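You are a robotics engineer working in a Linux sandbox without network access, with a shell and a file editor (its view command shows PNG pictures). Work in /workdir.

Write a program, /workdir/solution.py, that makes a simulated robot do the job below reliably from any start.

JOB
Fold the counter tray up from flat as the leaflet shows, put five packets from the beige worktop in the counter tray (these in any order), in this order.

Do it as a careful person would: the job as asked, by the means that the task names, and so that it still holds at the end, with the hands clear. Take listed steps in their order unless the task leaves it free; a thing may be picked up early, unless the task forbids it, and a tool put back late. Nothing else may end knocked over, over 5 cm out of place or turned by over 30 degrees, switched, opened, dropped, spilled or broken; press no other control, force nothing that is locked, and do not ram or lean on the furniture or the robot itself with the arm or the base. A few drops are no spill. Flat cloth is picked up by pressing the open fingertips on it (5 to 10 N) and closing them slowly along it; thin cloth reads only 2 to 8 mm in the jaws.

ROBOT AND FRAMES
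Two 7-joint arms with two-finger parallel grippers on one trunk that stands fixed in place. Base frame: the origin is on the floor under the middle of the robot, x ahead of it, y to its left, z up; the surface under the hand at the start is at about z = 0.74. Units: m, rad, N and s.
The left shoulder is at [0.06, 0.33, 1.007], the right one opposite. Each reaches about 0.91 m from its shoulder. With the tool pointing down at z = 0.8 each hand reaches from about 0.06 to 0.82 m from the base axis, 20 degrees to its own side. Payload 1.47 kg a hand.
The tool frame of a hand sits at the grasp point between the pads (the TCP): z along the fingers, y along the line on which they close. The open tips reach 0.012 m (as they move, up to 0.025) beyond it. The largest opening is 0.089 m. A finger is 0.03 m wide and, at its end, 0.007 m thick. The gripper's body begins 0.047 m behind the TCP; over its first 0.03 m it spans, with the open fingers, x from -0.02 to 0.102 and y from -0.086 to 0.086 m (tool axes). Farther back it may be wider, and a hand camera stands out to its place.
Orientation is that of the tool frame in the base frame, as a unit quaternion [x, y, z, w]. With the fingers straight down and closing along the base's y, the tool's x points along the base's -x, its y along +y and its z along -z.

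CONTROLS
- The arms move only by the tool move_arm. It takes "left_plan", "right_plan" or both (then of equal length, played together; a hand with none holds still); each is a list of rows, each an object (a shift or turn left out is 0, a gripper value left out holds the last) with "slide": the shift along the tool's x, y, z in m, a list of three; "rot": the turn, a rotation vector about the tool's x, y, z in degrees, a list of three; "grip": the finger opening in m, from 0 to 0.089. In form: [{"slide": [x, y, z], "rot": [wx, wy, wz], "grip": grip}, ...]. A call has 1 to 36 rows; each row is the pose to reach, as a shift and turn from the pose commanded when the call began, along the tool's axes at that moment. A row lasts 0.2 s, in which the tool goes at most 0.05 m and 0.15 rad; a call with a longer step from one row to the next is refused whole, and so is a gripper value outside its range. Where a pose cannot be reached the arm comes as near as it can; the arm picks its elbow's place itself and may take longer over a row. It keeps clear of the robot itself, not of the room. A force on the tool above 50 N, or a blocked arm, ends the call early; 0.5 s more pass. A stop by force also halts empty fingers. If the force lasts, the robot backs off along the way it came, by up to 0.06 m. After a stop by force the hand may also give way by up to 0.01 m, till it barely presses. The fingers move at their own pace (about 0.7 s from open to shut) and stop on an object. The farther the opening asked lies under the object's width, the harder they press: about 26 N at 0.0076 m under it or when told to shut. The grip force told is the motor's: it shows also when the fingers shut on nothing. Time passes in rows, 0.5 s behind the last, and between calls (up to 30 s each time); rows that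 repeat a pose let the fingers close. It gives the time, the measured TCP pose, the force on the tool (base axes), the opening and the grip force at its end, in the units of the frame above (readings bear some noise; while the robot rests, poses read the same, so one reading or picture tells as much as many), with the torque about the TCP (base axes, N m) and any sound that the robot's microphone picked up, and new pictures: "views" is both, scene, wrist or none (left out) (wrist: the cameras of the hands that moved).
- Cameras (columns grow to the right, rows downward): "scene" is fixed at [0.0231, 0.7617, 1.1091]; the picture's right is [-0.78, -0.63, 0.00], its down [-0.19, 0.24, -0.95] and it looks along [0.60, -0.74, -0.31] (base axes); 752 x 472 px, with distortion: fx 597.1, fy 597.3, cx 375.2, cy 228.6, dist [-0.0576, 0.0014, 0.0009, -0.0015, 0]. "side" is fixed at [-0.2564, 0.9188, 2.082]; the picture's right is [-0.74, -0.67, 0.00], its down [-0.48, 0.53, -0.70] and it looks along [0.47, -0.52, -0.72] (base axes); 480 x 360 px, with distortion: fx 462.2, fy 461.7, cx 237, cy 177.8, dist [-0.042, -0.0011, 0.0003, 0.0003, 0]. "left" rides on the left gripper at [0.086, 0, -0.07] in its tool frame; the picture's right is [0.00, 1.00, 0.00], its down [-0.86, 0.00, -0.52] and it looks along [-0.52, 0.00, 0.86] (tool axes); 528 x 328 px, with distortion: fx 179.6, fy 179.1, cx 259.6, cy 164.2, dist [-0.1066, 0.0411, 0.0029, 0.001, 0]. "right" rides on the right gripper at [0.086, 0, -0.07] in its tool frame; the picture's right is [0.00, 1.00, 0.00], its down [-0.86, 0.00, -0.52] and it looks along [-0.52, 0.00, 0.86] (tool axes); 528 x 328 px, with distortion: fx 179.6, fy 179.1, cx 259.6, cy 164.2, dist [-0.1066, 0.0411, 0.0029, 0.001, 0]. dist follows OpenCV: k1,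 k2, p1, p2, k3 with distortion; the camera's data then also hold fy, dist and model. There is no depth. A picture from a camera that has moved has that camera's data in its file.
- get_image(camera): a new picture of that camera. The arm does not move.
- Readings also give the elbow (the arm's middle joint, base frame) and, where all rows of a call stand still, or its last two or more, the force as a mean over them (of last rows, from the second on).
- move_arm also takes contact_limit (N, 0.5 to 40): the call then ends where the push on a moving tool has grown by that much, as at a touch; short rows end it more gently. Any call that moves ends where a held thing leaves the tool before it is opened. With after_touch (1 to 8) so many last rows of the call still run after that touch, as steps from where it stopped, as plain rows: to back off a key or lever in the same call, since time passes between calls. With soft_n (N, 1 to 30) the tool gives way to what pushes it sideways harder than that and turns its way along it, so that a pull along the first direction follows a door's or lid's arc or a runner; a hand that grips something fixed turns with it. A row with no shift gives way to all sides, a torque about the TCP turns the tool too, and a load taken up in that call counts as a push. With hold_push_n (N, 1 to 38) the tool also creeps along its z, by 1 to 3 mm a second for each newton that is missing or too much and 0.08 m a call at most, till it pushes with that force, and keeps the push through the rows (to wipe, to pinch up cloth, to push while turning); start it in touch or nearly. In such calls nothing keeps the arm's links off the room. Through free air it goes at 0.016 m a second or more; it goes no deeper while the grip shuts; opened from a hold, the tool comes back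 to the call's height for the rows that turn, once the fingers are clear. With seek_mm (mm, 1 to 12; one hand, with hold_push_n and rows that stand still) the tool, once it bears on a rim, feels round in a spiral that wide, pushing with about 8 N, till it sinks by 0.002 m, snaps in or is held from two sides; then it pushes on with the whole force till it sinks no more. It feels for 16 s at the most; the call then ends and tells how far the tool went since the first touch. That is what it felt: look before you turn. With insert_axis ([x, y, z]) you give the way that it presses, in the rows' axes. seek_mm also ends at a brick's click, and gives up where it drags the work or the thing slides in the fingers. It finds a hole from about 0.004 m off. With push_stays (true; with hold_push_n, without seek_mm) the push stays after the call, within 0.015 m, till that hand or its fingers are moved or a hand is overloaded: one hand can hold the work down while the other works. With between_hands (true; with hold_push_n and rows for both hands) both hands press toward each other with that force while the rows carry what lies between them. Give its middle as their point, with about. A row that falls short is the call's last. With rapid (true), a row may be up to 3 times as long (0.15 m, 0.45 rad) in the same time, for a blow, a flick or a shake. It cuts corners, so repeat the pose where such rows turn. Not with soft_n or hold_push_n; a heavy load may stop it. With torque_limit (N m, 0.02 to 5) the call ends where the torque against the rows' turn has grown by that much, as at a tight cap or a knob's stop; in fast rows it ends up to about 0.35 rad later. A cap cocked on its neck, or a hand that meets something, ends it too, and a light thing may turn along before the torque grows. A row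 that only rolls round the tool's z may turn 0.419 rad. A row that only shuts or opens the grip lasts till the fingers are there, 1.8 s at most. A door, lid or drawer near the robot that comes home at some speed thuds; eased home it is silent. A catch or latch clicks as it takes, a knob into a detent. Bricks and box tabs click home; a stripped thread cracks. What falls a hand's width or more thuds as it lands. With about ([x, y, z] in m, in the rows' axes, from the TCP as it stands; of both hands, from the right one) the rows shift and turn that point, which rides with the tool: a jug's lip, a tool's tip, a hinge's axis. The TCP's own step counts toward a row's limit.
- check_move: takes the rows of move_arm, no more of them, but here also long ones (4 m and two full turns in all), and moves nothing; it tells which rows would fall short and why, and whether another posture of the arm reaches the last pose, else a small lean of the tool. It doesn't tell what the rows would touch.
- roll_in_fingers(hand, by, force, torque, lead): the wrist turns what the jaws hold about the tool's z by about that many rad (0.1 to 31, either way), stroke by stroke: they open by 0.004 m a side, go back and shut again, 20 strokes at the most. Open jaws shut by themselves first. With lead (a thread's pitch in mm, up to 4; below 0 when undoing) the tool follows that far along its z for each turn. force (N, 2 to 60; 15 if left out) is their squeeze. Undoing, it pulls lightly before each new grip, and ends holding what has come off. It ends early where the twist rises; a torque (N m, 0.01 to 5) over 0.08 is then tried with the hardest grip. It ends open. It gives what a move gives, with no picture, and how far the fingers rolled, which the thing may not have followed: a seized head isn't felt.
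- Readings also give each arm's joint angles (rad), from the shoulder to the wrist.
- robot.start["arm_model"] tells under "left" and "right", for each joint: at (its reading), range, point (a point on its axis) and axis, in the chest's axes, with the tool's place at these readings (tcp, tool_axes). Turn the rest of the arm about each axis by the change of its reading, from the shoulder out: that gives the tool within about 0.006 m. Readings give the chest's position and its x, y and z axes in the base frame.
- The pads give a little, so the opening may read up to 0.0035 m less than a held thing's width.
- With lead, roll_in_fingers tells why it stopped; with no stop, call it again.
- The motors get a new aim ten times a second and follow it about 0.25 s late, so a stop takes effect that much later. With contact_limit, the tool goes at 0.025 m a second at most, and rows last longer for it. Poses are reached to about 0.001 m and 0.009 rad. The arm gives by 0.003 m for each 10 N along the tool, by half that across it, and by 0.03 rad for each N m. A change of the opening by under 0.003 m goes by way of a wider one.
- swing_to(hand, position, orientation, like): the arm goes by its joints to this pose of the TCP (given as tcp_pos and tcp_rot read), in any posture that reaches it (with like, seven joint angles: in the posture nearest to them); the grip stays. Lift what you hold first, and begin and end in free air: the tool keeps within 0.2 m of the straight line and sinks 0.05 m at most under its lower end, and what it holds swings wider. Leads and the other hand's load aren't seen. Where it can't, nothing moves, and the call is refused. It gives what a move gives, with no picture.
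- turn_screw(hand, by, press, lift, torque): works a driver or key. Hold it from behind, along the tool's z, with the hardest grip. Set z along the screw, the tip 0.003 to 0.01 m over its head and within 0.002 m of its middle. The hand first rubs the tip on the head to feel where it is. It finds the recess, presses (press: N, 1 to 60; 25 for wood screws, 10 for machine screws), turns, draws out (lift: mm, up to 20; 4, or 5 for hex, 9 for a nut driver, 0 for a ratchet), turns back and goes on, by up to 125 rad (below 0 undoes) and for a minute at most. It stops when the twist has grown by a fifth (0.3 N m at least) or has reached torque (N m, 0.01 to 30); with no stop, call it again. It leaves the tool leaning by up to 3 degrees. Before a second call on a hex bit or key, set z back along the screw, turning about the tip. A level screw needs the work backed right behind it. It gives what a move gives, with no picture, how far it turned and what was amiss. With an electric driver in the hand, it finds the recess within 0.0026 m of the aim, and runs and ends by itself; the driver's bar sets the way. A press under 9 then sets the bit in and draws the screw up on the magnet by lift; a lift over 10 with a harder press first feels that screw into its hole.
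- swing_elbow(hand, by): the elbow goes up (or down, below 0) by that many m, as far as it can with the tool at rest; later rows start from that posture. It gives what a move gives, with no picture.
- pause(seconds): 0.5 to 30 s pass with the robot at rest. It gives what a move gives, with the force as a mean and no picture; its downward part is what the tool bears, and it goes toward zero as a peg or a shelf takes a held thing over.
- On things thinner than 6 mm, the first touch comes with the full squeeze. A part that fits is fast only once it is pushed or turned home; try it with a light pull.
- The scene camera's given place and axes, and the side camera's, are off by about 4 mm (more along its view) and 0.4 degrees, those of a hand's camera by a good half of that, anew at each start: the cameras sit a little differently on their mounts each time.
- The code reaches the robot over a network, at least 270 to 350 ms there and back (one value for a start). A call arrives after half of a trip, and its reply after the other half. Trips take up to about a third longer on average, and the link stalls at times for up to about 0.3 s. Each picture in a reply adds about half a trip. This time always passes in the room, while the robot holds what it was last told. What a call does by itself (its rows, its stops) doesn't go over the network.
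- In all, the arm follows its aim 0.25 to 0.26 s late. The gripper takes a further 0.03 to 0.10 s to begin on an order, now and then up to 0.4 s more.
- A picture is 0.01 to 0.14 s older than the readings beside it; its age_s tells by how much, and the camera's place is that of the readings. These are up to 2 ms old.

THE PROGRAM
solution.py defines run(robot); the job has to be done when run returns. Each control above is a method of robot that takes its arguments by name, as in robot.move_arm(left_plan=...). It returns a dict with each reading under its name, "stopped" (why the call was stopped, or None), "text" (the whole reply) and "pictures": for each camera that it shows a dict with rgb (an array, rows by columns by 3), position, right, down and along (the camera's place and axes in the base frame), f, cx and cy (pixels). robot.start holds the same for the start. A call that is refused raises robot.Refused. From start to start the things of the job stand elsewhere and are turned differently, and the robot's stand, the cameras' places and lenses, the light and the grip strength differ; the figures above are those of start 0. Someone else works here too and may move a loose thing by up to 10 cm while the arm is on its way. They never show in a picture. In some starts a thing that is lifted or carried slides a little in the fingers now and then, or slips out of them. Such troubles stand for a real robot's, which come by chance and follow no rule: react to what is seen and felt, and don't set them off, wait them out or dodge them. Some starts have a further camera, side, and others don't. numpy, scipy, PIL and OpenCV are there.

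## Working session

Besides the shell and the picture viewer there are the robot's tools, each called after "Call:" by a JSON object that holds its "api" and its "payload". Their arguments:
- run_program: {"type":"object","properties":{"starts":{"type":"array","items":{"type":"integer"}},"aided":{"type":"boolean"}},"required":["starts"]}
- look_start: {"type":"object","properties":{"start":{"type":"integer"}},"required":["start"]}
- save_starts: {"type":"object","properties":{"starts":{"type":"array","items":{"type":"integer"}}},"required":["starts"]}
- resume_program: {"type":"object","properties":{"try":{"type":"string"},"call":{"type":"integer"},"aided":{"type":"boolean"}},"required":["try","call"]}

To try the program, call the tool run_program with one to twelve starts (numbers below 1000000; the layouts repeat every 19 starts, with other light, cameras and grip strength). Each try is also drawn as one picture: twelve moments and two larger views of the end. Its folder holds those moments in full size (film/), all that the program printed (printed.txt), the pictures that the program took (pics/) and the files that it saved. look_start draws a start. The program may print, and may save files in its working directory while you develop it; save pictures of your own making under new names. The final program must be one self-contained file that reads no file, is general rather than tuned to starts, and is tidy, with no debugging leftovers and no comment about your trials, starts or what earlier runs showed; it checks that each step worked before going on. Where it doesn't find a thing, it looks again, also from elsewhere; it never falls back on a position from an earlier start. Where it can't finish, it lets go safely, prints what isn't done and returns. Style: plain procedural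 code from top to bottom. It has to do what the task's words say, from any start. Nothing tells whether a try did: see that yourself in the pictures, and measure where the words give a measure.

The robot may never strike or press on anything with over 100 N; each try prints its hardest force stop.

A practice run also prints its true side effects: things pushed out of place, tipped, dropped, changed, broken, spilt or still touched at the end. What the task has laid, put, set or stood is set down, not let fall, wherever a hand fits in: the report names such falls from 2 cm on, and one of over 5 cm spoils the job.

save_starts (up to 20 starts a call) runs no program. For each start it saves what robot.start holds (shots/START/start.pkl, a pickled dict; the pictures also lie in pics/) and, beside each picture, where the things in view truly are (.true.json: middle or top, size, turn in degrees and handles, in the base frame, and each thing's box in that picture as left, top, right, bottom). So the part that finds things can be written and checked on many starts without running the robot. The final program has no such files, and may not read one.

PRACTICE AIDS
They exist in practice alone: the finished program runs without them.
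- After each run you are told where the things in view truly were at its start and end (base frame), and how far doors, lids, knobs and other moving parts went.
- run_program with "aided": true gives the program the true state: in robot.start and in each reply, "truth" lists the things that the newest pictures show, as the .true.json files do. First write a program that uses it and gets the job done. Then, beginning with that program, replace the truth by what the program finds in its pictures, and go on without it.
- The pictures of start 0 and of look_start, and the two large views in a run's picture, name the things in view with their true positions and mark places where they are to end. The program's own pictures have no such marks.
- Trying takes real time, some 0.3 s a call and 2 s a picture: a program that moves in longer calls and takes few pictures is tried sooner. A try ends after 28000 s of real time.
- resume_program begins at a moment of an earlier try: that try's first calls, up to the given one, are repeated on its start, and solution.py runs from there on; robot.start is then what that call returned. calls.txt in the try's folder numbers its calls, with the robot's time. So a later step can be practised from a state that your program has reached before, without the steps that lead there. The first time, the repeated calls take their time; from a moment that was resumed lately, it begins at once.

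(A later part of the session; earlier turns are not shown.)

View /workdir/tmp/leaf.png

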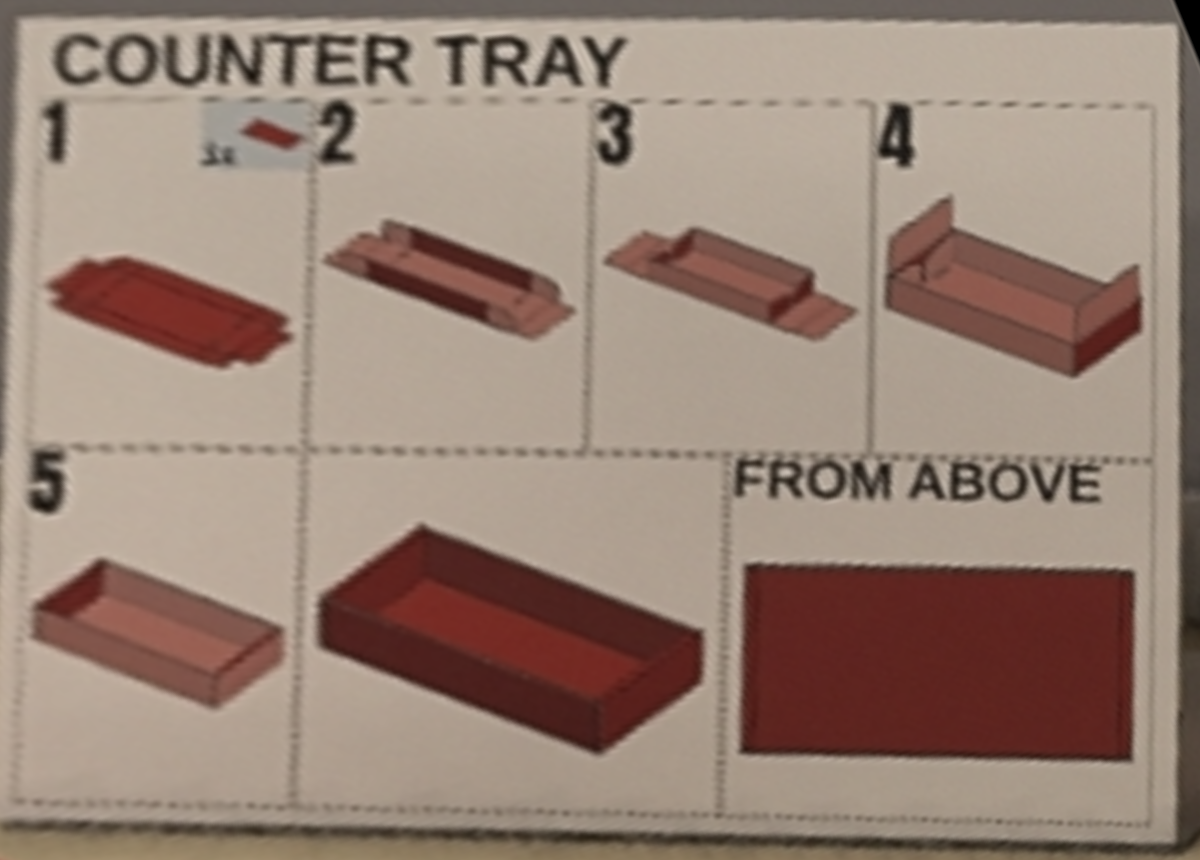

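```bash
cd /workdir; mkdir -p dev; cat > dev/lib.py <<'E'
import numpy as np, cv2
from scipy.spatial.transform import Rotation as Rot
np.set_printoptions(precision=4, suppress=True, linewidth=200)
S = {}
HANDS = ('left', 'right')
UP = np.array([0., 0., 1.])

def unit(v):
    v = np.asarray(v, float); return v / np.linalg.norm(v)
def turn(axis, deg):
    return Rot.from_rotvec(unit(axis) * np.radians(deg)).as_matrix()
def measured(h):
    r = S['r']
    return np.array(r[h + '_tcp_pos']), Rot.from_quat(r[h + '_tcp_rot']).as_matrix()
def force(h):
    return np.array(S['r'][h + '_contact_force'])
def begin(robot):
    S['robot'] = robot; S['r'] = robot.start; S['truth'] = {}; S['packets'] = []
    for h in HANDS:
        S[h] = measured(h) + (min(0.089, robot.start[h + '_finger_gap']),)
    note(robot.start)
def note(r):
    if r.get('truth'):
        tr = r['truth']
        if isinstance(tr, dict): tr = tr.get('things', tr)
        S['packets'] = [t for t in tr if t['name'] == 'packet']
        S['seen'] = set()
        for t in tr:
            S['truth'][t['name']] = t; S['seen'].add(t['name'])
def angles():
    return ' '.join('%s=%s' % (''.join(w[0] for w in n.split()[2:]), t['now']) for n, t in sorted(S['truth'].items()) if 'now' in t and n in S['seen']) + ' tray %s %s tilt %s' % (S['truth']['counter tray']['centre'], S['truth']['counter tray']['yaw'], S['truth']['counter tray']['tilt'])
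def between(a, b, t):
    w = Rot.from_matrix(a[1].T @ b[1]).as_rotvec()
    return (a[0] + t * (b[0] - a[0]), a[1] @ Rot.from_rotvec(w * t).as_matrix(), a[2] + t * (b[2] - a[2]))
def steps(a, b, step, rstep=0.14):
    ang = Rot.from_matrix(a[1].T @ b[1]).magnitude()
    return max(1, int(np.ceil(max(np.linalg.norm(b[0] - a[0]) / step, ang / rstep))))
def move(left=None, right=None, step=0.04, views='none', say=None, **kw):
    ways = {h: w for h, w in (('left', left), ('right', right)) if w is not None}
    ways = {h: ([w] if isinstance(w, tuple) else list(w)) for h, w in ways.items()}
    n = max(len(w) for w in ways.values())
    for h in ways:
        ways[h] = [S[h]] + ways[h] + [ways[h][-1]] * (n - len(ways[h]))
    path = {h: [] for h in ways}
    for i in range(n):
        k = max(steps(w[i], w[i + 1], step) for w in ways.values())
        for h, w in ways.items():
            path[h] += [between(w[i], w[i + 1], (j + 1) / k) for j in range(k)]
    total = len(next(iter(path.values())))
    for i in range(0, total, 36):
        plans = {}
        for h in ways:
            p0, R0, _ = S[h]
            plans[h + '_plan'] = [{'slide': (R0.T @ (p - p0)).tolist(), 'rot': np.degrees(Rot.from_matrix(R0.T @ R).as_rotvec()).tolist(), 'grip': float(np.clip(g, 0, 0.089))} for p, R, g in path[h][i:i + 36]]
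        last = i + 36 >= total
        r = S['robot'].move_arm(views=views if last else 'none', **plans, **kw)
        S['r'] = r; note(r)
        for h in ways:
            S[h] = path[h][i:i + 36][-1]
            if r['stopped'] or 'hold_push_n' in kw or 'soft_n' in kw:
                p, R = measured(h)
                f = R.T @ force(h)
                S[h] = (p - R @ (f * np.array([0.00015, 0.00015, 0.0003])), R, S[h][2])
        if r['stopped']: break
    if say is not None:
        print('[%s] t=%.1f' % (say, r['time']), ' | '.join('%s p %s err %s f %s gap %.4f' % (h[0], measured(h)[0], np.round((measured(h)[0] - path[h][-1][0]) * 1000, 1), force(h), r[h + '_finger_gap']) for h in ways), r['stopped'] or '', extra(r))
        if views != 'none' and r.get('truth'): print('     ', angles())
    return r
def extra(r):
    keys = ('time', 'left_', 'right_', 'chest')
    return ' / '.join(l for l in r['text'].split('\n') if not l.startswith(keys))[:400]
def down(xdir):
    x = unit([xdir[0], xdir[1], 0]); z = -UP
    return np.column_stack([x, np.cross(z, x), z])
def frame(z, x):
    z = unit(z); x = unit(np.asarray(x) - z * np.dot(x, z))
    return np.column_stack([x, np.cross(z, x), z])
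def look(cam='scene', say=''):
    r = S['robot'].get_image(camera=cam); note(r)
    if r.get('truth'): print('  look', say, angles())
    return r['pictures'][cam]
def tray_truth():
    t = S['truth']['counter tray']
    a = np.radians(t['yaw']); u = np.array([np.cos(a), np.sin(a), 0])
    if u[1] < 0: u = -u
    v = np.array([u[1], -u[0], 0])   # u to the robot's left, v away from the robot
    c = np.array([t['centre'][0], t['centre'][1], 0.74])
    return c, u, v
E
cat > dev/e0.py <<'E'
def run(robot):
    begin(robot)
    print(type(robot.start.get('truth')), [m for m in dir(robot) if not m.startswith('_')])
    c, u, v = tray_truth()
    R = down(-v)
    # close looks at the two ends
    r = move(left=(c + u * 0.22 + v * 0.04 + UP * 0.09, R, 0.089), right=(c - u * 0.22 + v * 0.04 + UP * 0.09, R, 0.089), views='both', say='over')
    print(r['text'])
    # tip lengths on the bare table
    spot = c - u * 0.05 - v * 0.17
    for g in (0.089, 0.06, 0.03, 0.0):
        move(right=(spot + UP * 0.035, R, g), say='above')
        move(right=[(spot + UP * 0.035, R, g)] * 4, say='grip')
        r = move(right=(spot + UP * 0.0, R, g), step=0.002, contact_limit=3, say='touch %s' % g)
        if g == 0.089: print(r['text'])
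        move(right=[S['right']] * 3, say='stay')
        p = S['right'][0]
        move(right=(p + UP * 0.01, R, g), say='up 10')
    # look at the right fingers with the left camera
    move(right=(c - u * 0.03 + UP * 0.10, R, 0.0), say='pose')
    Rl = turn(v, 0) @ down(u)
    Rl = frame(-u * np.sin(np.radians(55)) - UP * np.cos(np.radians(55)), -UP)
    move(left=(c + u * 0.10 + UP * 0.15, R, 0.089))
    for Rr, g in ((R, 0.0), (down(-u), 0.0), (down(-u), 0.05)):
        move(right=(c - u * 0.03 + UP * 0.10, Rr, g))
        move(right=[S['right']] * 3, views='scene')
E
cat dev/lib.py dev/e0.py > solution.py
```

```text
(no output)
```

Call:
{"api": "run_program", "payload": {"starts": [13], "aided": true}}

```text
start 13: the program ran to its end; ended at 51 s after 29 calls; force stops 0; side effects: none; picture: runs/002_start13/film.png
truly, at the start (base frame, m): counter tray middle [0.585, 0.008, 0.741], turned -91.0 degrees; packet middle [0.463, 0.286, 0.76], turned -81.0 degrees; counter tray inside top [0.589, 0.008, 0.743], turned -91.0 degrees; packet middle [0.654, -0.437, 0.76], turned -61.0 degrees; packet middle [0.458, -0.302, 0.76], turned -79.0 degrees; packet middle [0.541, 0.342, 0.76], turned -91.0 degrees; packet middle [0.735, 0.294, 0.76], turned -80.0 degrees; counter tray right front ear middle [0.48, -0.174, 0.741], turned to 0.0 degrees (shut 90.0, open 0.0); counter tray left front ear middle [0.487, 0.194, 0.741], turned to 0.0 degrees (shut 90.0, open 0.0); counter tray right outer wall middle [0.581, -0.172, 0.741], turned to 0.0 degrees (shut 90.0, open 0.0); counter tray right wall top middle [0.581, -0.202, 0.741], turned to 0.0 degrees (shut 90.0, open 0.0); counter tray right inner wall middle [0.58, -0.231, 0.741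], turned to 0.0 degrees (shut 90.0, open 0.0); counter tray front wall middle [0.482, 0.01, 0.741], turned to 0.0 degrees (shut 90.0, open 0.0); counter tray left outer wall middle [0.589, 0.188, 0.741], turned to 0.0 degrees (shut 90.0, open 0.0); counter tray left wall top middle [0.589, 0.218, 0.741], turned to 0.0 degrees (shut 90.0, open 0.0); counter tray left inner wall middle [0.59, 0.247, 0.741], turned to 0.0 degrees (shut 90.0, open 0.0)
truly, at the end (base frame, m): counter tray middle [0.585, 0.008, 0.741], turned -91.0 degrees; packet middle [0.463, 0.286, 0.76], turned -81.0 degrees; counter tray inside top [0.589, 0.008, 0.743], turned -91.0 degrees; packet middle [0.654, -0.437, 0.76], turned -61.0 degrees; packet middle [0.458, -0.302, 0.76], turned -79.0 degrees; packet middle [0.541, 0.342, 0.76], turned -91.0 degrees; packet middle [0.735, 0.294, 0.76], turned -80.0 degrees; counter tray front wall middle [0.482, 0.01, 0.741], turned to 0.0 degrees (shut 90.0, open 0.0); counter tray back wall middle [0.688, 0.006, 0.741], turned to 0.0 degrees (shut 90.0, open 0.0); counter tray left outer wall middle [0.589, 0.188, 0.741], turned to 0.0 degrees (shut 90.0, open 0.0); counter tray right outer wall middle [0.581, -0.172, 0.741], turned to 0.0 degrees (shut 90.0, open 0.0); counter tray left wall top middle [0.589, 0.218, 0.741], turned to 0.0 degrees (shut 90.0, open 0.0); counter tray left front ear middle [0.487, 0.194, 0.741], turned to 0.0 degrees (shut 90.0, open 0.0); counter tray left back ear middle [0.69, 0.19, 0.741], turned to 0.0 degrees (shut 90.0, open 0.0); counter tray right wall top middle [0.581, -0.202, 0.741], turned to 0.0 degrees (shut 90.0, open 0.0); counter tray left inner wall middle [0.59, 0.247, 0.741], turned to 0.0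 degrees (shut 90.0, open 0.0)
truly, parts that move: counter tray right front ear turns from 90 (shut) to 0 (open) degrees: 0 at the start, 0 to 0 on the way, 0 at the end; counter tray left front ear turns from 90 (shut) to 0 (open) degrees: 0 at the start, 0 to 0 on the way, 0 at the end; counter tray right outer wall turns from 90 (shut) to 0 (open) degrees: 0 at the start, 0 to 0 on the way, 0 at the end; counter tray right wall top turns from 90 (shut) to 0 (open) degrees: 0 at the start, 0 to 0 on the way, 0 at the end; counter tray right inner wall turns from 90 (shut) to 0 (open) degrees: 0 at the start, 0 to 0 on the way, 0 at the end; counter tray front wall turns from 90 (shut) to 0 (open) degrees: 0 at the start, 0 to 0 on the way, 0 at the end; counter tray left outer wall turns from 90 (shut) to 0 (open) degrees: 0 at the start, 0 to 0 on the way, 0 at the end; counter tray left wall top turns from 90 (shut) to 0 (open) degrees: 0 at the start, 0 to 0 on the way, 0 at the end
600  right joints allow a turn about the tool's z of: [6.283, -1.396]
[above] t=22.5 r p [ 0.4133 -0.0374  0.7747] err [-0.9  1.6 -0.3] f [-0.2 -0.4  0.5] gap 0.0301  right joints allow a turn about the tool's z of: [6.283, -0.698]
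[grip] t=24.1 r p [ 0.4133 -0.0376  0.7745] err [-0.9  1.4 -0.5] f [ 0.6 -0.2 -0.8] gap 0.0301  right joints allow a turn about the tool's z of: [6.283, -0.698]
[touch 0.03] t=26.4 r p [ 0.4142 -0.0389  0.765 ] err [ 0.   0.1 25. ] f [0.8 0.6 0.2] gap 0.0301 stopped in row 7 (right hand): the force on the tool changed by as much as was asked; the commanded pose now lies on the row's line, as far along as the tool got right joints allow a turn about the tool's z of: [6.283, -1.396] / stopped in row 7 (right hand): the force on the tool changed by as much as was asked; the commanded pose now lies on the row's line, as far along as the tool got
[stay] t=27.8 r p [ 0.4141 -0.0389  0.765 ] err [0.  0.1 0.1] f [ 0.  -0.6 -0.1] gap 0.0301  right joints allow a turn about the tool's z of: [6.283, -1.396]
[up 10] t=28.8 r p [ 0.4135 -0.039   0.7748] err [-0.6 -0.  -0.1] f [-0.3 -0.4 -0.5] gap 0.0301  right joints allow a turn about the tool's z of: [6.283, -0.698]
[above] t=30.0 r p [ 0.4138 -0.039   0.7751] err [-0.4  0.   0.1] f [-0.3 -0.7 -0.7] gap 0.0002  right joints allow a turn about the tool's z of: [6.283, -0.698]
[grip] t=31.7 r p [ 0.4138 -0.039   0.7751] err [-0.4  0.   0.1] f [-0.3 -1.  -0.5] gap 0.0002  right joints allow a turn about the tool's z of: [6.283, -0.698]
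[touch 0.0] t=34.0 r p [ 0.4144 -0.0391  0.7646] err [ 0.2 -0.1 24.6] f [-0.3  0.3 -0.9] gap 0.0002 stopped in row 7 (right hand): the force on the tool changed by as much as was asked; the commanded pose now lies on the row's line, as far along as the tool got right joints allow a turn about the tool's z of: [6.283, -1.396] / stopped in row 7 (right hand): the force on the tool changed by as much as was asked; the commanded pose now lies on the row's line, as far along as the tool got
[stay] t=35.4 r p [ 0.4144 -0.0392  0.7646] err [-0.  -0.1 -0.3] f [ 0.7 -0.5  0.2] gap 0.0002  right joints allow a turn about the tool's z of: [6.283, -1.396]
[up 10] t=36.4 r p [ 0.4142 -0.0394  0.7735] err [-0.2 -0.3 -1.4] f [ 0.2 -0.5  1. ] gap 0.0002  right joints allow a turn about the tool's z of: [6.283, -1.396]
[pose] t=38.2 r p [ 0.5833 -0.021   0.8392] err [-1.2  1.  -0.8] f [ 0.5 -0.2  0.1] gap 0.0002  right joints allow a turn about the tool's z of: [6.283, -0.524]
```

```bash
cd /workdir; ls runs runs/002_start13 runs/002_start13/*; cut -c1-330 runs/002_start13/printed.txt | head -60; head -5 runs/002_start13/calls.txt | cut -c1-300
```

```text
runs/002_start13/calls.txt
runs/002_start13/film.png
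runs/002_start13/printed.txt
runs/002_start13/solution.py

runs:
002_start13

runs/002_start13:
calls.txt
film
film.png
pics
printed.txt
solution.py

runs/002_start13/film:
00_0s.png
01_3s.png
02_11s.png
03_16s.png
04_21s.png
05_28s.png
06_34s.png
07_40s.png
08_42s.png
09_47s.png
10_50s.png
11_51s.png

runs/002_start13/pics:
000_left.json
000_left.png
000_right.json
000_right.png
000_scene.json
000_scene.png
000_side.json
000_side.png
001_left.json
001_left.png
001_right.json
001_right.png
001_scene.json
001_scene.png
031_scene.json
031_scene.png
033_scene.json
033_scene.png
035_scene.json
035_scene.png
<class 'list'> ['Refused', 'start']
[over] t=3.0 l p [0.6279 0.2263 0.8313] err [-0.9 -1.   1.3] f [ 0.1  0.4 -0.7] gap 0.0886 | r p [ 0.6177 -0.2131  0.8297] err [-3.5 -0.4 -0.3] f [-1.1 -0.8 -0.4] gap 0.0888  left joints allow a turn about the tool's z of: [0.0, -6.283] / right joints allow a turn about the tool's z of: [6.283, 0.0]
      lbe=0.0 liw=0.0 low=0.0 lwt=0.0 rbe=0.0 rfe=0.0 riw=0.0 row=0.0 rwt=0.0 tray [0.585, 0.008, 0.741] -91.0 tilt 0
time: 3.0
left_tcp_pos: [0.6279, 0.2263, 0.8313]
left_tcp_rot: [0.006, 1.0, 0.0, 0.001]
left_contact_force: [0.1, 0.4, -0.7]
left_torque: [-0.03, -0.04, -0.01]
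left_finger_gap: 0.0886
left_gripper_force: 0.1
left_joint angles: [0.358, 0.517, -0.206, 1.756, 0.133, 0.881, -3.06]
left_elbow: [0.2424, 0.2759, 1.2368]
right_tcp_pos: [0.6177, -0.2131, 0.8297]
right_tcp_rot: [0.007, 1.0, 0.001, 0.0]
right_contact_force: [-1.1, -0.8, -0.4]
right_torque: [-0.01, 0.0, -0.04]
right_finger_gap: 0.0888
right_gripper_force: 0.0
right_joint angles: [0.504, 0.513, -0.34, 1.789, 0.218, 0.876, -3.065]
right_elbow: [0.2362, -0.2531, 1.2374]
left joints allow a turn about the tool's z of: [0.0, -6.283]
right joints allow a turn about the tool's z of: [6.283, 0.0]
chest position: [0.0, -0.0, 1.007]
chest axes: [[1.0, 0.0, 0.0], [0.0, 1.0, 0.0], [0.0, 0.0, 1.0]]
[above] t=5.7 r p [ 0.4133 -0.0379  0.7731] err [-0.9  1.1 -1.9] f [-1.  -0.1  0.4] gap 0.0888  right joints allow a turn about the tool's z of: [6.283, -1.396]
[grip] t=7.3 r p [ 0.4132 -0.0374  0.7732] err [-1.   1.6 -1.8] f [1.2 0.1 0. ] gap 0.0888  right joints allow a turn about the tool's z of: [6.283, -1.396]
[touch 0.089] t=10.9 r p [ 0.4145 -0.0386  0.7524] err [ 0.3  0.4 12.4] f [-0.6  0.1  0.1] gap 0.0888 stopped in row 14 (right hand): the force on the tool changed by as much as was asked; the commanded pose now lies on the row's line, as far along as the tool got right joints allow a turn about the tool's z of: [6.283, -1.396] 
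time: 10.9
left_tcp_pos: [0.6277, 0.2263, 0.8313]
left_tcp_rot: [0.006, 1.0, 0.0, 0.0]
left_contact_force: [0.2, 0.4, 0.2]
left_torque: [-0.01, -0.03, -0.01]
left_finger_gap: 0.0886
left_gripper_force: 0.1
left_joint angles: [0.358, 0.517, -0.206, 1.758, 0.131, 0.881, -3.06]
left_elbow: [0.2424, 0.2759, 1.2368]
right_tcp_pos: [0.4145, -0.0386, 0.7524]
right_tcp_rot: [0.009, 1.0, 0.0, 0.0]
right_contact_force: [-0.6, 0.1, 0.1]
right_torque: [-0.02, 0.0, 0.01]
right_finger_gap: 0.0888
right_gripper_force: 0.3
right_joint angles: [0.913, 0.367, -0.215, 2.285, 0.161, 0.504, -2.553]
right_elbow: [0.1612, -0.2146, 1.2602]
right joints allow a turn about the tool's z of: [6.283, -1.396]
chest position: [0.0, -0.0, 1.007]
chest axes: [[1.0, 0.0, 0.0], [0.0, 1.0, 0.0], [0.0, 0.0, 1.0]]
stopped in row 14 (right hand): the force on the tool changed by as much as was asked; the commanded pose now lies on the row's line, as far along as the tool got
[stay] t=12.3 r p [ 0.4145 -0.0386  0.7524] err [-0.1  0.   0. ] f [-0.3  0.1  0.3] gap 0.0888  right joints allow a turn about the tool's z of: [6.283, -1.396]
[up 10] t=13.3 r p [ 0.4141 -0.0391  0.7622] err [-0.5 -0.5 -0.2] f [ 1.1  0.5 -0.1] gap 0.0888  right joints allow a turn about the tool's z of: [6.283, -1.396]
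[above] t=14.8 r p [ 0.4142 -0.0393  0.7739] err [ 0.  -0.3 -1.1] f [-0.8  0.5 -0.1] gap 0.0600  right joints allow a turn about the tool's z of: [6.283, -1.396]
[grip] t=16.4 r p [ 0.4141 -0.0393  0.7738] err [-0.1 -0.3 -1.2] f [ 0.9 -0.1 -0.7] gap 0.0600  right joints allow a turn about the tool's z of: [6.283, -1.396]
[touch 0.06] t=19.1 r p [ 0.414  -0.0399  0.761 ] err [-0.2 -0.9 21. ] f [-0.4  0.6  0.8] gap 0.0600 stopped in row 9 (right hand): the force on the tool changed by as much as was asked; the commanded pose now lies on the row's line, as far along as the tool got right joints allow a turn about the tool's z of: [6.283, -1.396] / 
[stay] t=20.5 r p [ 0.4139 -0.0399  0.761 ] err [-0.2  0.1  0.2] f [-0.1  0.2  0.2] gap 0.0600  right joints allow a turn about the tool's z of: [6.283, -1.396]
[up 10] t=21.5 r p [ 0.4138 -0.0389  0.771 ] err [-0.3  1.1  0.2] f [-0.5  0.8  1. ] gap 0.0600  right joints allow a turn about the tool's z of: [6.283, -1.396]
[above] t=22.5 r p [ 0.4133 -0.0374  0.7747] err [-0.9  1.6 -0.3] f [-0.2 -0.4  0.5] gap 0.0301  right joints allow a turn about the tool's z of: [6.283, -0.698]
[grip] t=24.1 r p [ 0.4133 -0.0376  0.7745] err [-0.9  1.4 -0.5] f [ 0.6 -0.2 -0.8] gap 0.0301  right joints allow a turn about the tool's z of: [6.283, -0.698]
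[touch 0.03] t=26.4 r p [ 0.4142 -0.0389  0.765 ] err [ 0.   0.1 25. ] f [0.8 0.6 0.2] gap 0.0301 stopped in row 7 (right hand): the force on the tool changed by as much as was asked; the commanded pose now lies on the row's line, as far along as the tool got right joints allow a turn about the tool's z of: [6.283, -1.396] / sto
[stay] t=27.8 r p [ 0.4141 -0.0389  0.765 ] err [0.  0.1 0.1] f [ 0.  -0.6 -0.1] gap 0.0301  right joints allow a turn about the tool's z of: [6.283, -1.396]
[up 10] t=28.8 r p [ 0.4135 -0.039   0.7748] err [-0.6 -0.  -0.1] f [-0.3 -0.4 -0.5] gap 0.0301  right joints allow a turn about the tool's z of: [6.283, -0.698]
1 3.0 s move_arm
2 5.7 s move_arm
3 7.3 s move_arm
4 10.9 s move_arm
5 12.3 s move_arm
```

View /workdir/runs/002_start13/film.png

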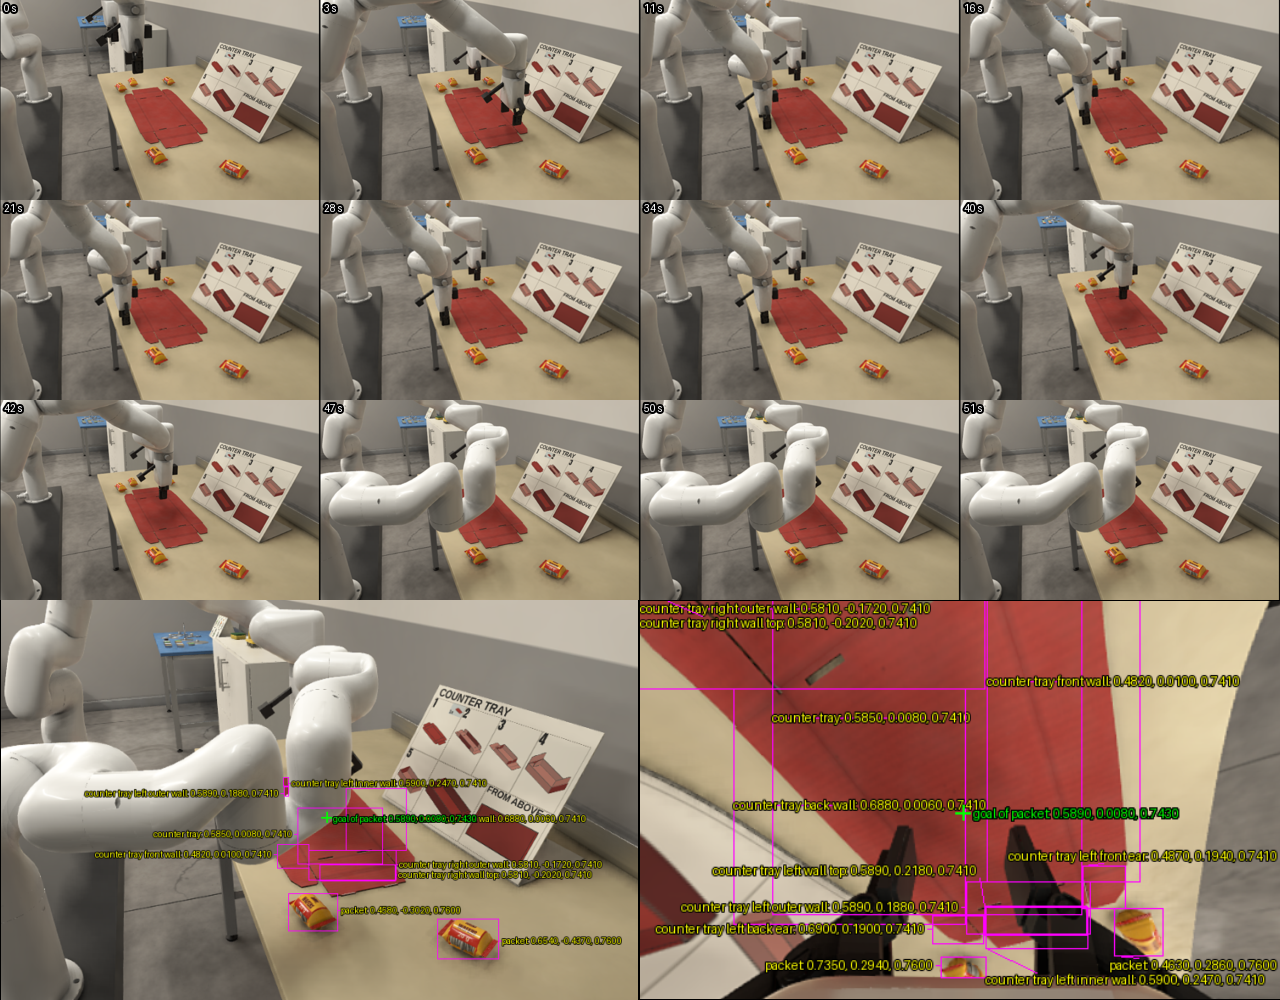

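```bash
cd /workdir; cat > dev/tile.py <<'E'
import sys,cv2,numpy as np,os
# tile.py out cols scale files...   (file may carry :x0,y0,x1,y1)
out,cols,sc=sys.argv[1],int(sys.argv[2]),float(sys.argv[3])
ims=[]
for f in sys.argv[4:]:
    crop=None
    if ':' in f: f,c=f.split(':'); crop=list(map(int,c.split(',')))
    im=cv2.imread(f)
    if crop: im=im[crop[1]:crop[3],crop[0]:crop[2]]
    im=cv2.resize(im,None,fx=sc,fy=sc,interpolation=cv2.INTER_CUBIC if sc>1 else cv2.INTER_AREA)
    cv2.putText(im,os.path.basename(f)[:-4],(4,16),0,0.55,(0,255,255),1)
    ims.append(im)
H=max(i.shape[0] for i in ims);W=max(i.shape[1] for i in ims)
rows=-(-len(ims)//cols)
T=np.zeros((rows*H,cols*W,3),np.uint8)
for k,im in enumerate(ims): T[k//cols*H:k//cols*H+im.shape[0],k%cols*W:k%cols*W+im.shape[1]]=im
cv2.imwrite(out,T)
E
python3 dev/tile.py tmp/a.png 1 2 runs/002_start13/pics/001_left.png runs/002_start13/pics/001_right.png
cat > dev/topview.py <<'E'
import sys,cv2,numpy as np,json,glob
def proj(cam,P):
    P=np.asarray(P,float)-np.array(cam['position'])
    x=P@np.array(cam['right']);y=P@np.array(cam['down']);z=P@np.array(cam['along'])
    z=np.maximum(z,1e-3);x=x/z;y=y/z
    k1,k2,p1,p2,k3=cam['dist'];r2=x*x+y*y
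    d=1+k1*r2+k2*r2*r2+k3*r2**3
    xd=x*d+2*p1*x*y+p2*(r2+2*x*x);yd=y*d+p1*(r2+2*y*y)+2*p2*x*y
    u=cam['f']*xd+cam['cx'];v=cam['fy']*yd+cam['cy']
    u=np.where(r2>(4 if cam['f']<300 else 1.2),-100,u)
    return u,v
def top(png,c,u,v,ur,vr,res,z):
    cam=json.load(open(png[:-4]+'.json'));im=cv2.imread(png)
    U,V=np.meshgrid(np.arange(ur[1],ur[0],-res),np.arange(vr[1],vr[0],-res))
    P=c+U[...,None]*u+V[...,None]*v;P[...,2]=z
    a,b=proj(cam,P)
    return cv2.remap(im,a.astype('f'),b.astype('f'),cv2.INTER_CUBIC)
if __name__=='__main__':
    ims=[]
    for s in range(19):
        im=top(f'shots/{s}/pics/000_scene.png',np.zeros(3),np.array([0,1.,0]),np.array([1.,0,0]),(-.6,.6),(.2,1.0),0.003,0.742)
        cv2.putText(im,str(s),(4,20),0,0.7,(0,255,255),2)
        for x in np.arange(.2,1,.1): cv2.line(im,(0,int((1-x)/.003)),(8,int((1-x)/.003)),(0,255,0))
        ims.append(im)
    ims.append(im*0)
    cv2.imwrite('tmp/tops.png',np.vstack([np.hstack(ims[i:i+4]) for i in range(0,20,4)]))
E
python3 dev/topview.py
```

```text
(no output)
```

View /workdir/tmp/a.png

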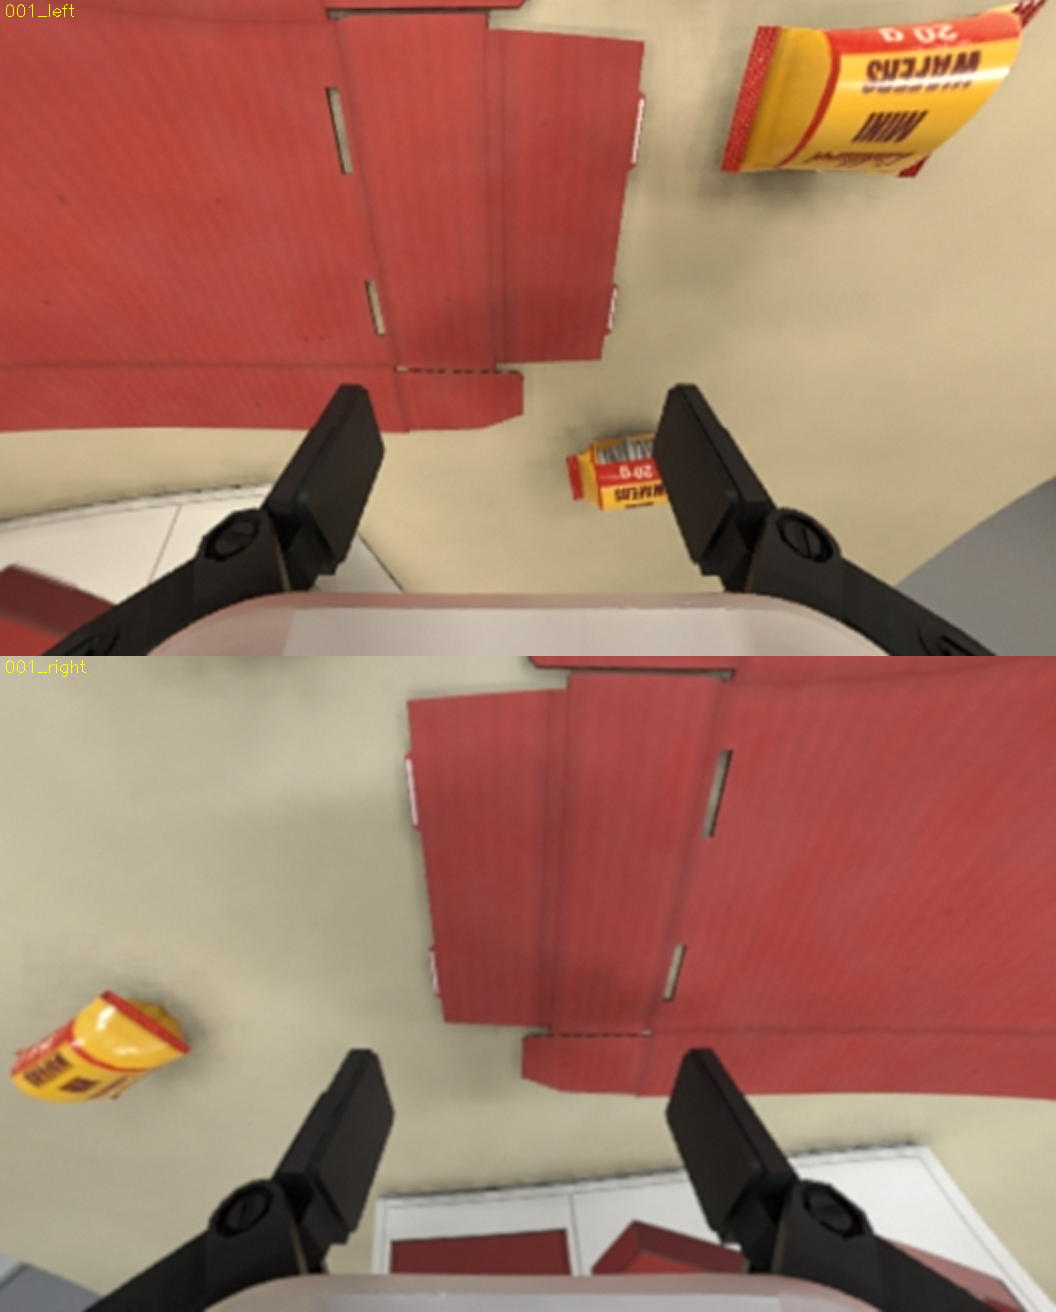

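View /workdir/tmp/tops.png

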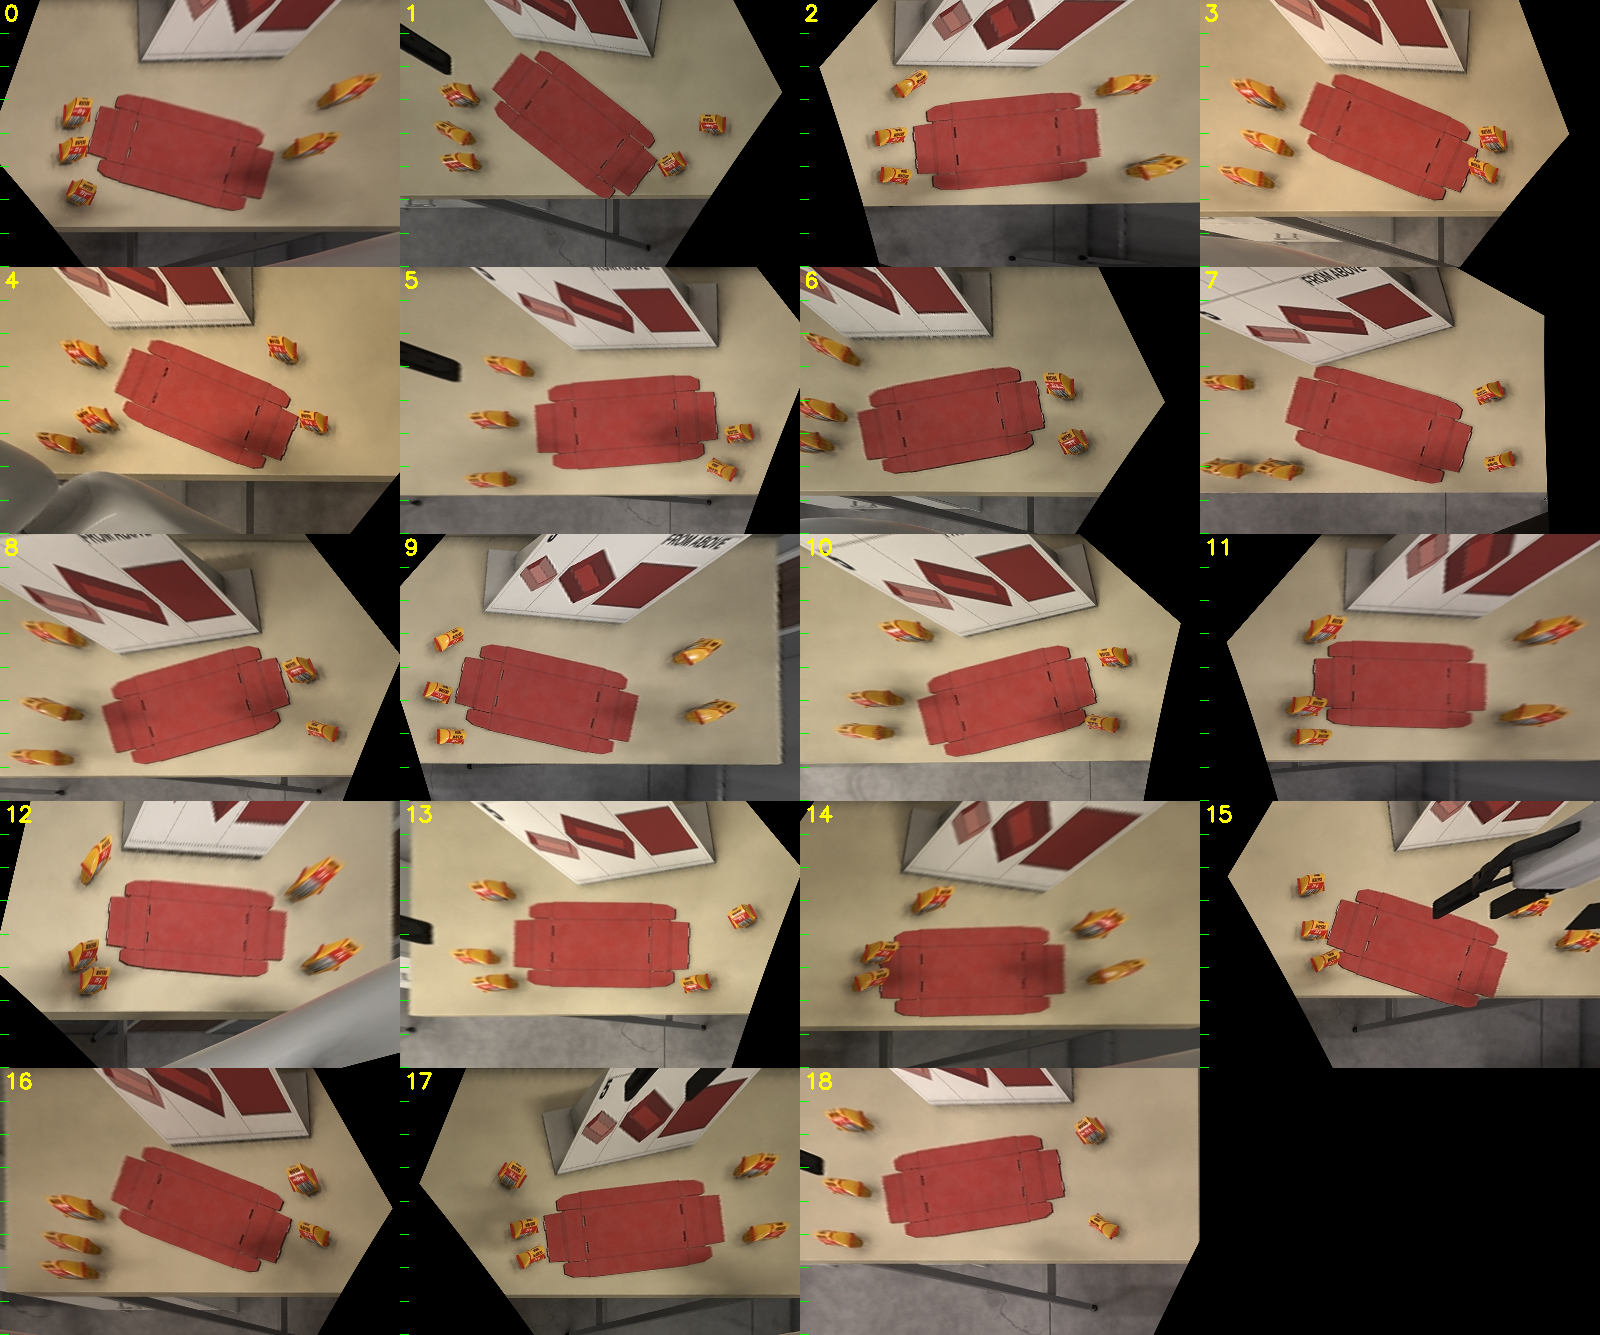

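```bash
cd /workdir; python3 - <<'E'
s=open('dev/lib.py').read()
s=s.replace("if not l.startswith(keys))[:400]","if not l.startswith(keys) and 'joints allow' not in l and not l.startswith('stopped in'))[:400]")
s=s.replace("r['stopped'] or '', extra(r))","(r['stopped'] or '')[:70], extra(r))")
s+='''
def tip(g):
    return float(np.interp(g, [0, 0.015, 0.03, 0.06, 0.089], [0.0246, 0.0251, 0.025, 0.021, 0.0124]))
def heading(h, R):
    """Unwrapped direction of the tool's x: 0 is away from the robot, positive is toward the other hand."""
    s = -1 if h == 'left' else 1
    a = s * np.degrees(np.arctan2(R[1, 0], R[0, 0]))
    return a + 360 if a < -140 else a
def spin_way(h, goal, n=4):
    p0, R0, g0 = S[h]; p1, R1, g1 = goal
    s = -1 if h == 'left' else 1
    d = s * (heading(h, R1) - heading(h, R0))
    rest = Rot.from_matrix(R1 @ (turn(UP, d) @ R0).T).as_rotvec()
    return [(p0 + (p1 - p0) * t, Rot.from_rotvec(rest * t).as_matrix() @ turn(UP, d * t) @ R0, g0 + (g1 - g0) * t) for t in np.arange(1, n + 1) / n]
def meanforce(h, sec=1.0):
    r = S['robot'].pause(seconds=sec); S['r'] = r
    return force(h)
'''
open('dev/lib.py','w').write(s)
E
cat > dev/e1.py <<'E'
def run(robot):
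    begin(robot)
    c, u, v = tray_truth()
    P = lambda a, b, z: c + u * a + v * b + UP * z
    RL, RR = down(v), down(-v)
    move(left=spin_way('left', (P(0.1, 0.04, 0.15), RL, 0.089)), right=spin_way('right', (P(-0.1, -0.16, 0.15), RR, 0.0)), say='over')
    move(left=(P(0, 0.045, 0.025), RL, 0.089), right=(P(0, -0.152, 0.035), RR, 0.0), say='near')
    move(left=(P(0, 0.045, 0.0), RL, 0.089), step=0.003, contact_limit=3, say='touch')
    move(left=[S['left']] * 6, hold_push_n=20, push_stays=True, say='hold')
    move(right=(P(0, -0.152, 0.0), RR, 0.0), step=0.002, contact_limit=3, say='touch')
    z0 = measured('right')[0][2] - 0.74 + 0.0003
    move(right=(P(0, -0.152, z0), RR, 0.0), say='up')
    move(right=(P(0, -0.135, z0), RR, 0.0), step=0.001, contact_limit=4, say='edge', views='both')
    b0 = (S['right'][0] - c) @ v
    print('edge at', b0, 'z0', z0)
    L = 0.0535
    for a in (3, 6, 10, 15, 20, 30, 45):
        t = np.radians(a)
        move(right=(P(0, b0 + L * (1 - np.cos(t)) + 0.0005, z0 + L * np.sin(min(t, 0.35))), RR, 0.0), step=0.002, say='a%d' % a, views='scene')
        print('   F', meanforce('right'), force('left'))
    hb = b0 + L
    for a in (60, 90, 110, 135):
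        t = np.radians(a)
        h = 0.02 if a <= 110 else 0.025
        move(right=(P(0, hb - h / np.tan(t), z0 + h), RR, 0.0), step=0.004, say='a%d' % a, views='scene')
        print('   F', meanforce('right'), force('left'))
        p = S['right']
        move(right=(P(0, b0 - 0.003, z0 + 0.02), RR, 0.0), step=0.008, say='back', views='scene')
        robot.pause(seconds=10); look(say='10 s later')
E
cat dev/lib.py dev/e1.py > solution.py
```

```text
(no output)
```

Call:
{"api": "run_program", "payload": {"starts": [13], "aided": true}}

```text
start 13: the program ran to its end; ended at 111 s after 41 calls; force stops 0; side effects: counter tray is still touched; picture: runs/003_start13/film.png
truly, at the start (base frame, m): counter tray middle [0.585, 0.008, 0.741], turned -91.0 degrees; packet middle [0.463, 0.286, 0.76], turned -81.0 degrees; counter tray inside top [0.589, 0.008, 0.743], turned -91.0 degrees; packet middle [0.654, -0.437, 0.76], turned -61.0 degrees; packet middle [0.458, -0.302, 0.76], turned -79.0 degrees; packet middle [0.541, 0.342, 0.76], turned -91.0 degrees; packet middle [0.735, 0.294, 0.76], turned -80.0 degrees; counter tray right front ear middle [0.48, -0.174, 0.741], turned to 0.0 degrees (shut 90.0, open 0.0); counter tray left front ear middle [0.487, 0.194, 0.741], turned to 0.0 degrees (shut 90.0, open 0.0); counter tray right outer wall middle [0.581, -0.172, 0.741], turned to 0.0 degrees (shut 90.0, open 0.0); counter tray right wall top middle [0.581, -0.202, 0.741], turned to 0.0 degrees (shut 90.0, open 0.0); counter tray right inner wall middle [0.58, -0.231, 0.741], turned to 0.0 degrees (shut 90.0, open 0.0); counter tray front wall middle [0.482, 0.01, 0.741], turned to 0.0 degrees (shut 90.0, open 0.0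); counter tray left outer wall middle [0.589, 0.188, 0.741], turned to 0.0 degrees (shut 90.0, open 0.0); counter tray left wall top middle [0.589, 0.218, 0.741], turned to 0.0 degrees (shut 90.0, open 0.0); counter tray left inner wall middle [0.59, 0.247, 0.741], turned to 0.0 degrees (shut 90.0, open 0.0)
truly, at the end (base frame, m): counter tray middle [0.588, 0.007, 0.741], turned -91.0 degrees; packet middle [0.463, 0.286, 0.76], turned -81.0 degrees; counter tray inside top [0.592, 0.007, 0.743], turned -91.0 degrees; packet middle [0.654, -0.437, 0.76], turned -61.0 degrees; packet middle [0.458, -0.302, 0.76], turned -79.0 degrees; packet middle [0.541, 0.342, 0.76], turned -91.0 degrees; packet middle [0.735, 0.294, 0.76], turned -80.0 degrees; counter tray back wall middle [0.691, 0.005, 0.741], turned to 0.0 degrees (shut 90.0, open 0.0); counter tray front wall middle [0.485, 0.009, 0.741], turned to 0.0 degrees (shut 90.0, open 0.0); counter tray right outer wall middle [0.585, -0.173, 0.741], turned to 0.0 degrees (shut 90.0, open 0.0); counter tray left outer wall middle [0.592, 0.187, 0.741], turned to 0.0 degrees (shut 90.0, open 0.0); counter tray right back ear middle [0.686, -0.18, 0.741], turned to 0.0 degrees (shut 90.0, open 0.0); counter tray left back ear middle [0.694, 0.189, 0.741], turned to 0.0 degrees (shut 90.0, open 0.0); counter tray left front ear middle [0.49, 0.193, 0.742], turned to 0.0 degrees (shut 90.0, open 0.0); counter tray right front ear middle [0.483, -0.176, 0.742], turned to 0.0 degrees (shut 90.0, open 0.0); counter tray right wall top middle [0.584, -0.203, 0.742], turned to -0.0 degrees (shut 90.0, open 0.0)
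truly, parts that move: counter tray right front ear turns from 90 (shut) to 0 (open) degrees: 0 at the start, 0 to 0 on the way, 0 at the end; counter tray left front ear turns from 90 (shut) to 0 (open) degrees: 0 at the start, 0 to 0 on the way, 0 at the end; counter tray right outer wall turns from 90 (shut) to 0 (open) degrees: 0 at the start, 0 to 0 on the way, 0 at the end; counter tray right wall top turns from 90 (shut) to 0 (open) degrees: 0 at the start, 0 to 0 on the way, -0 at the end; counter tray right inner wall turns from 90 (shut) to 0 (open) degrees: 0 at the start, 0 to 0 on the way, 0 at the end; counter tray front wall turns from 90 (shut) to 0 (open) degrees: 0 at the start, 0 to 0 on the way, 0 at the end; counter tray left outer wall turns from 90 (shut) to 0 (open) degrees: 0 at the start, 0 to 0 on the way, 0 at the end; counter tray left wall top turns from 90 (shut) to 0 (open) degrees: 0 at the start, 0 to 0 on the way, 0 at the end
0 tray [0.588, 0.007, 0.741] -91.0 tilt 0
[a90] t=60.3 r p [0.471  0.01   0.7809] err [-18.9   0.3  -3.9] f [-0.3  0.  -0.5] gap 0.0001  right hand out of reach, approached as far as the arm can: row 7 (row 7: the arm would meet the other arm; short by 0.005 m and 0.0 rad)
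      bw=0.0 fw=0.0 lbe=0.0 lfe=0.0 low=0.0 rbe=0.0 rfe=0.0 row=0.0 rwt=-0.0 tray [0.588, 0.007, 0.741] -91.0 tilt 0
   F [0.5 0.8 0. ] [-4.3  1.  19.3]
[back] t=63.9 r p [0.4491 0.0105 0.7809] err [15.7 -0.1 -3.9] f [-0.2  0.  -0.3] gap 0.0001  right hand out of reach, approached as far as the arm can: row 4 (row 4: the arm would meet the other arm; short by 0.007 m and 0.0 rad)
      bw=0.0 fw=0.0 lbe=0.0 lfe=0.0 low=0.0 rbe=0.0 rfe=0.0 row=0.0 rwt=-0.0 tray [0.588, 0.007, 0.741] -91.0 tilt 0
  look 10 s later bw=0.0 fw=0.0 lbe=0.0 lfe=0.0 low=0.0 rbe=0.0 rfe=0.0 row=0.0 rwt=-0.0 tray [0.588, 0.007, 0.741] -91.0 tilt 0
[a110] t=77.5 r p [0.4707 0.0117 0.7802] err [-26.4   2.2  -4.6] f [ 0.2 -0.3  0.5] gap 0.0001  right hand out of reach, approached as far as the arm can: row 7 (row 7: the arm would meet the other arm; short by 0.007 m and 0.0 rad)
      bw=0.0 fw=0.0 lbe=0.0 lfe=0.0 low=0.0 rbe=0.0 rfe=0.0 row=0.0 rwt=-0.0 tray [0.588, 0.007, 0.741] -91.0 tilt 0
   F [ 0.2  0.4 -0.8] [-3.   0.9 19. ]
[back] t=80.9 r p [0.4513 0.0119 0.7808] err [17.9  1.3 -4. ] f [-0.1 -0.3  0.2] gap 0.0001  right hand out of reach, approached as far as the arm can: row 3 (row 3: the arm would meet the other arm; short by 0.005 m and 0.0 rad)
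      bw=0.0 fw=0.0 lbe=0.0 lfe=0.0 low=0.0 rbe=0.0 rfe=0.0 row=0.0 rwt=-0.0 tray [0.588, 0.007, 0.741] -91.0 tilt 0
  look 10 s later bw=0.0 fw=0.0 lbe=0.0 lfe=0.0 low=0.0 rbe=0.0 rfe=0.0 row=0.0 rwt=-0.0 tray [0.588, 0.007, 0.741] -91.0 tilt 0
[a135] t=94.4 r p [0.4708 0.0105 0.7812] err [-44.1   1.3  -8.6] f [ 1.   0.1 -1. ] gap 0.0001  right hand out of reach, approached as far as the arm can: row 6 (row 6: the arm would meet the other arm; short by 0.004 m and 0.0 rad)
      bw=0.0 fw=0.0 lbe=0.0 lfe=0.0 low=0.0 rbe=0.0 rfe=0.0 row=0.0 rwt=-0.0 tray [0.588, 0.007, 0.741] -91.0 tilt 0
   F [-0.2  0.   0.3] [-4.1  1.7 19.3]
[back] t=99.7 r p [0.389  0.0123 0.7761] err [-44.4   1.7  -8.7] f [-0.4 -0.4  0.4] gap 0.0001  
      bw=0.0 fw=0.0 lbe=0.0 lfe=0.0 low=0.0 rbe=0.0 rfe=0.0 row=0.0 rwt=-0.0 tray [0.588, 0.007, 0.741] -91.0 tilt 0
  look 10 s later bw=0.0 fw=0.0 lbe=0.0 lfe=0.0 low=0.0 rbe=0.0 rfe=0.0 row=0.0 rwt=-0.0 tray [0.588, 0.007, 0.741] -91.0 tilt 0
```

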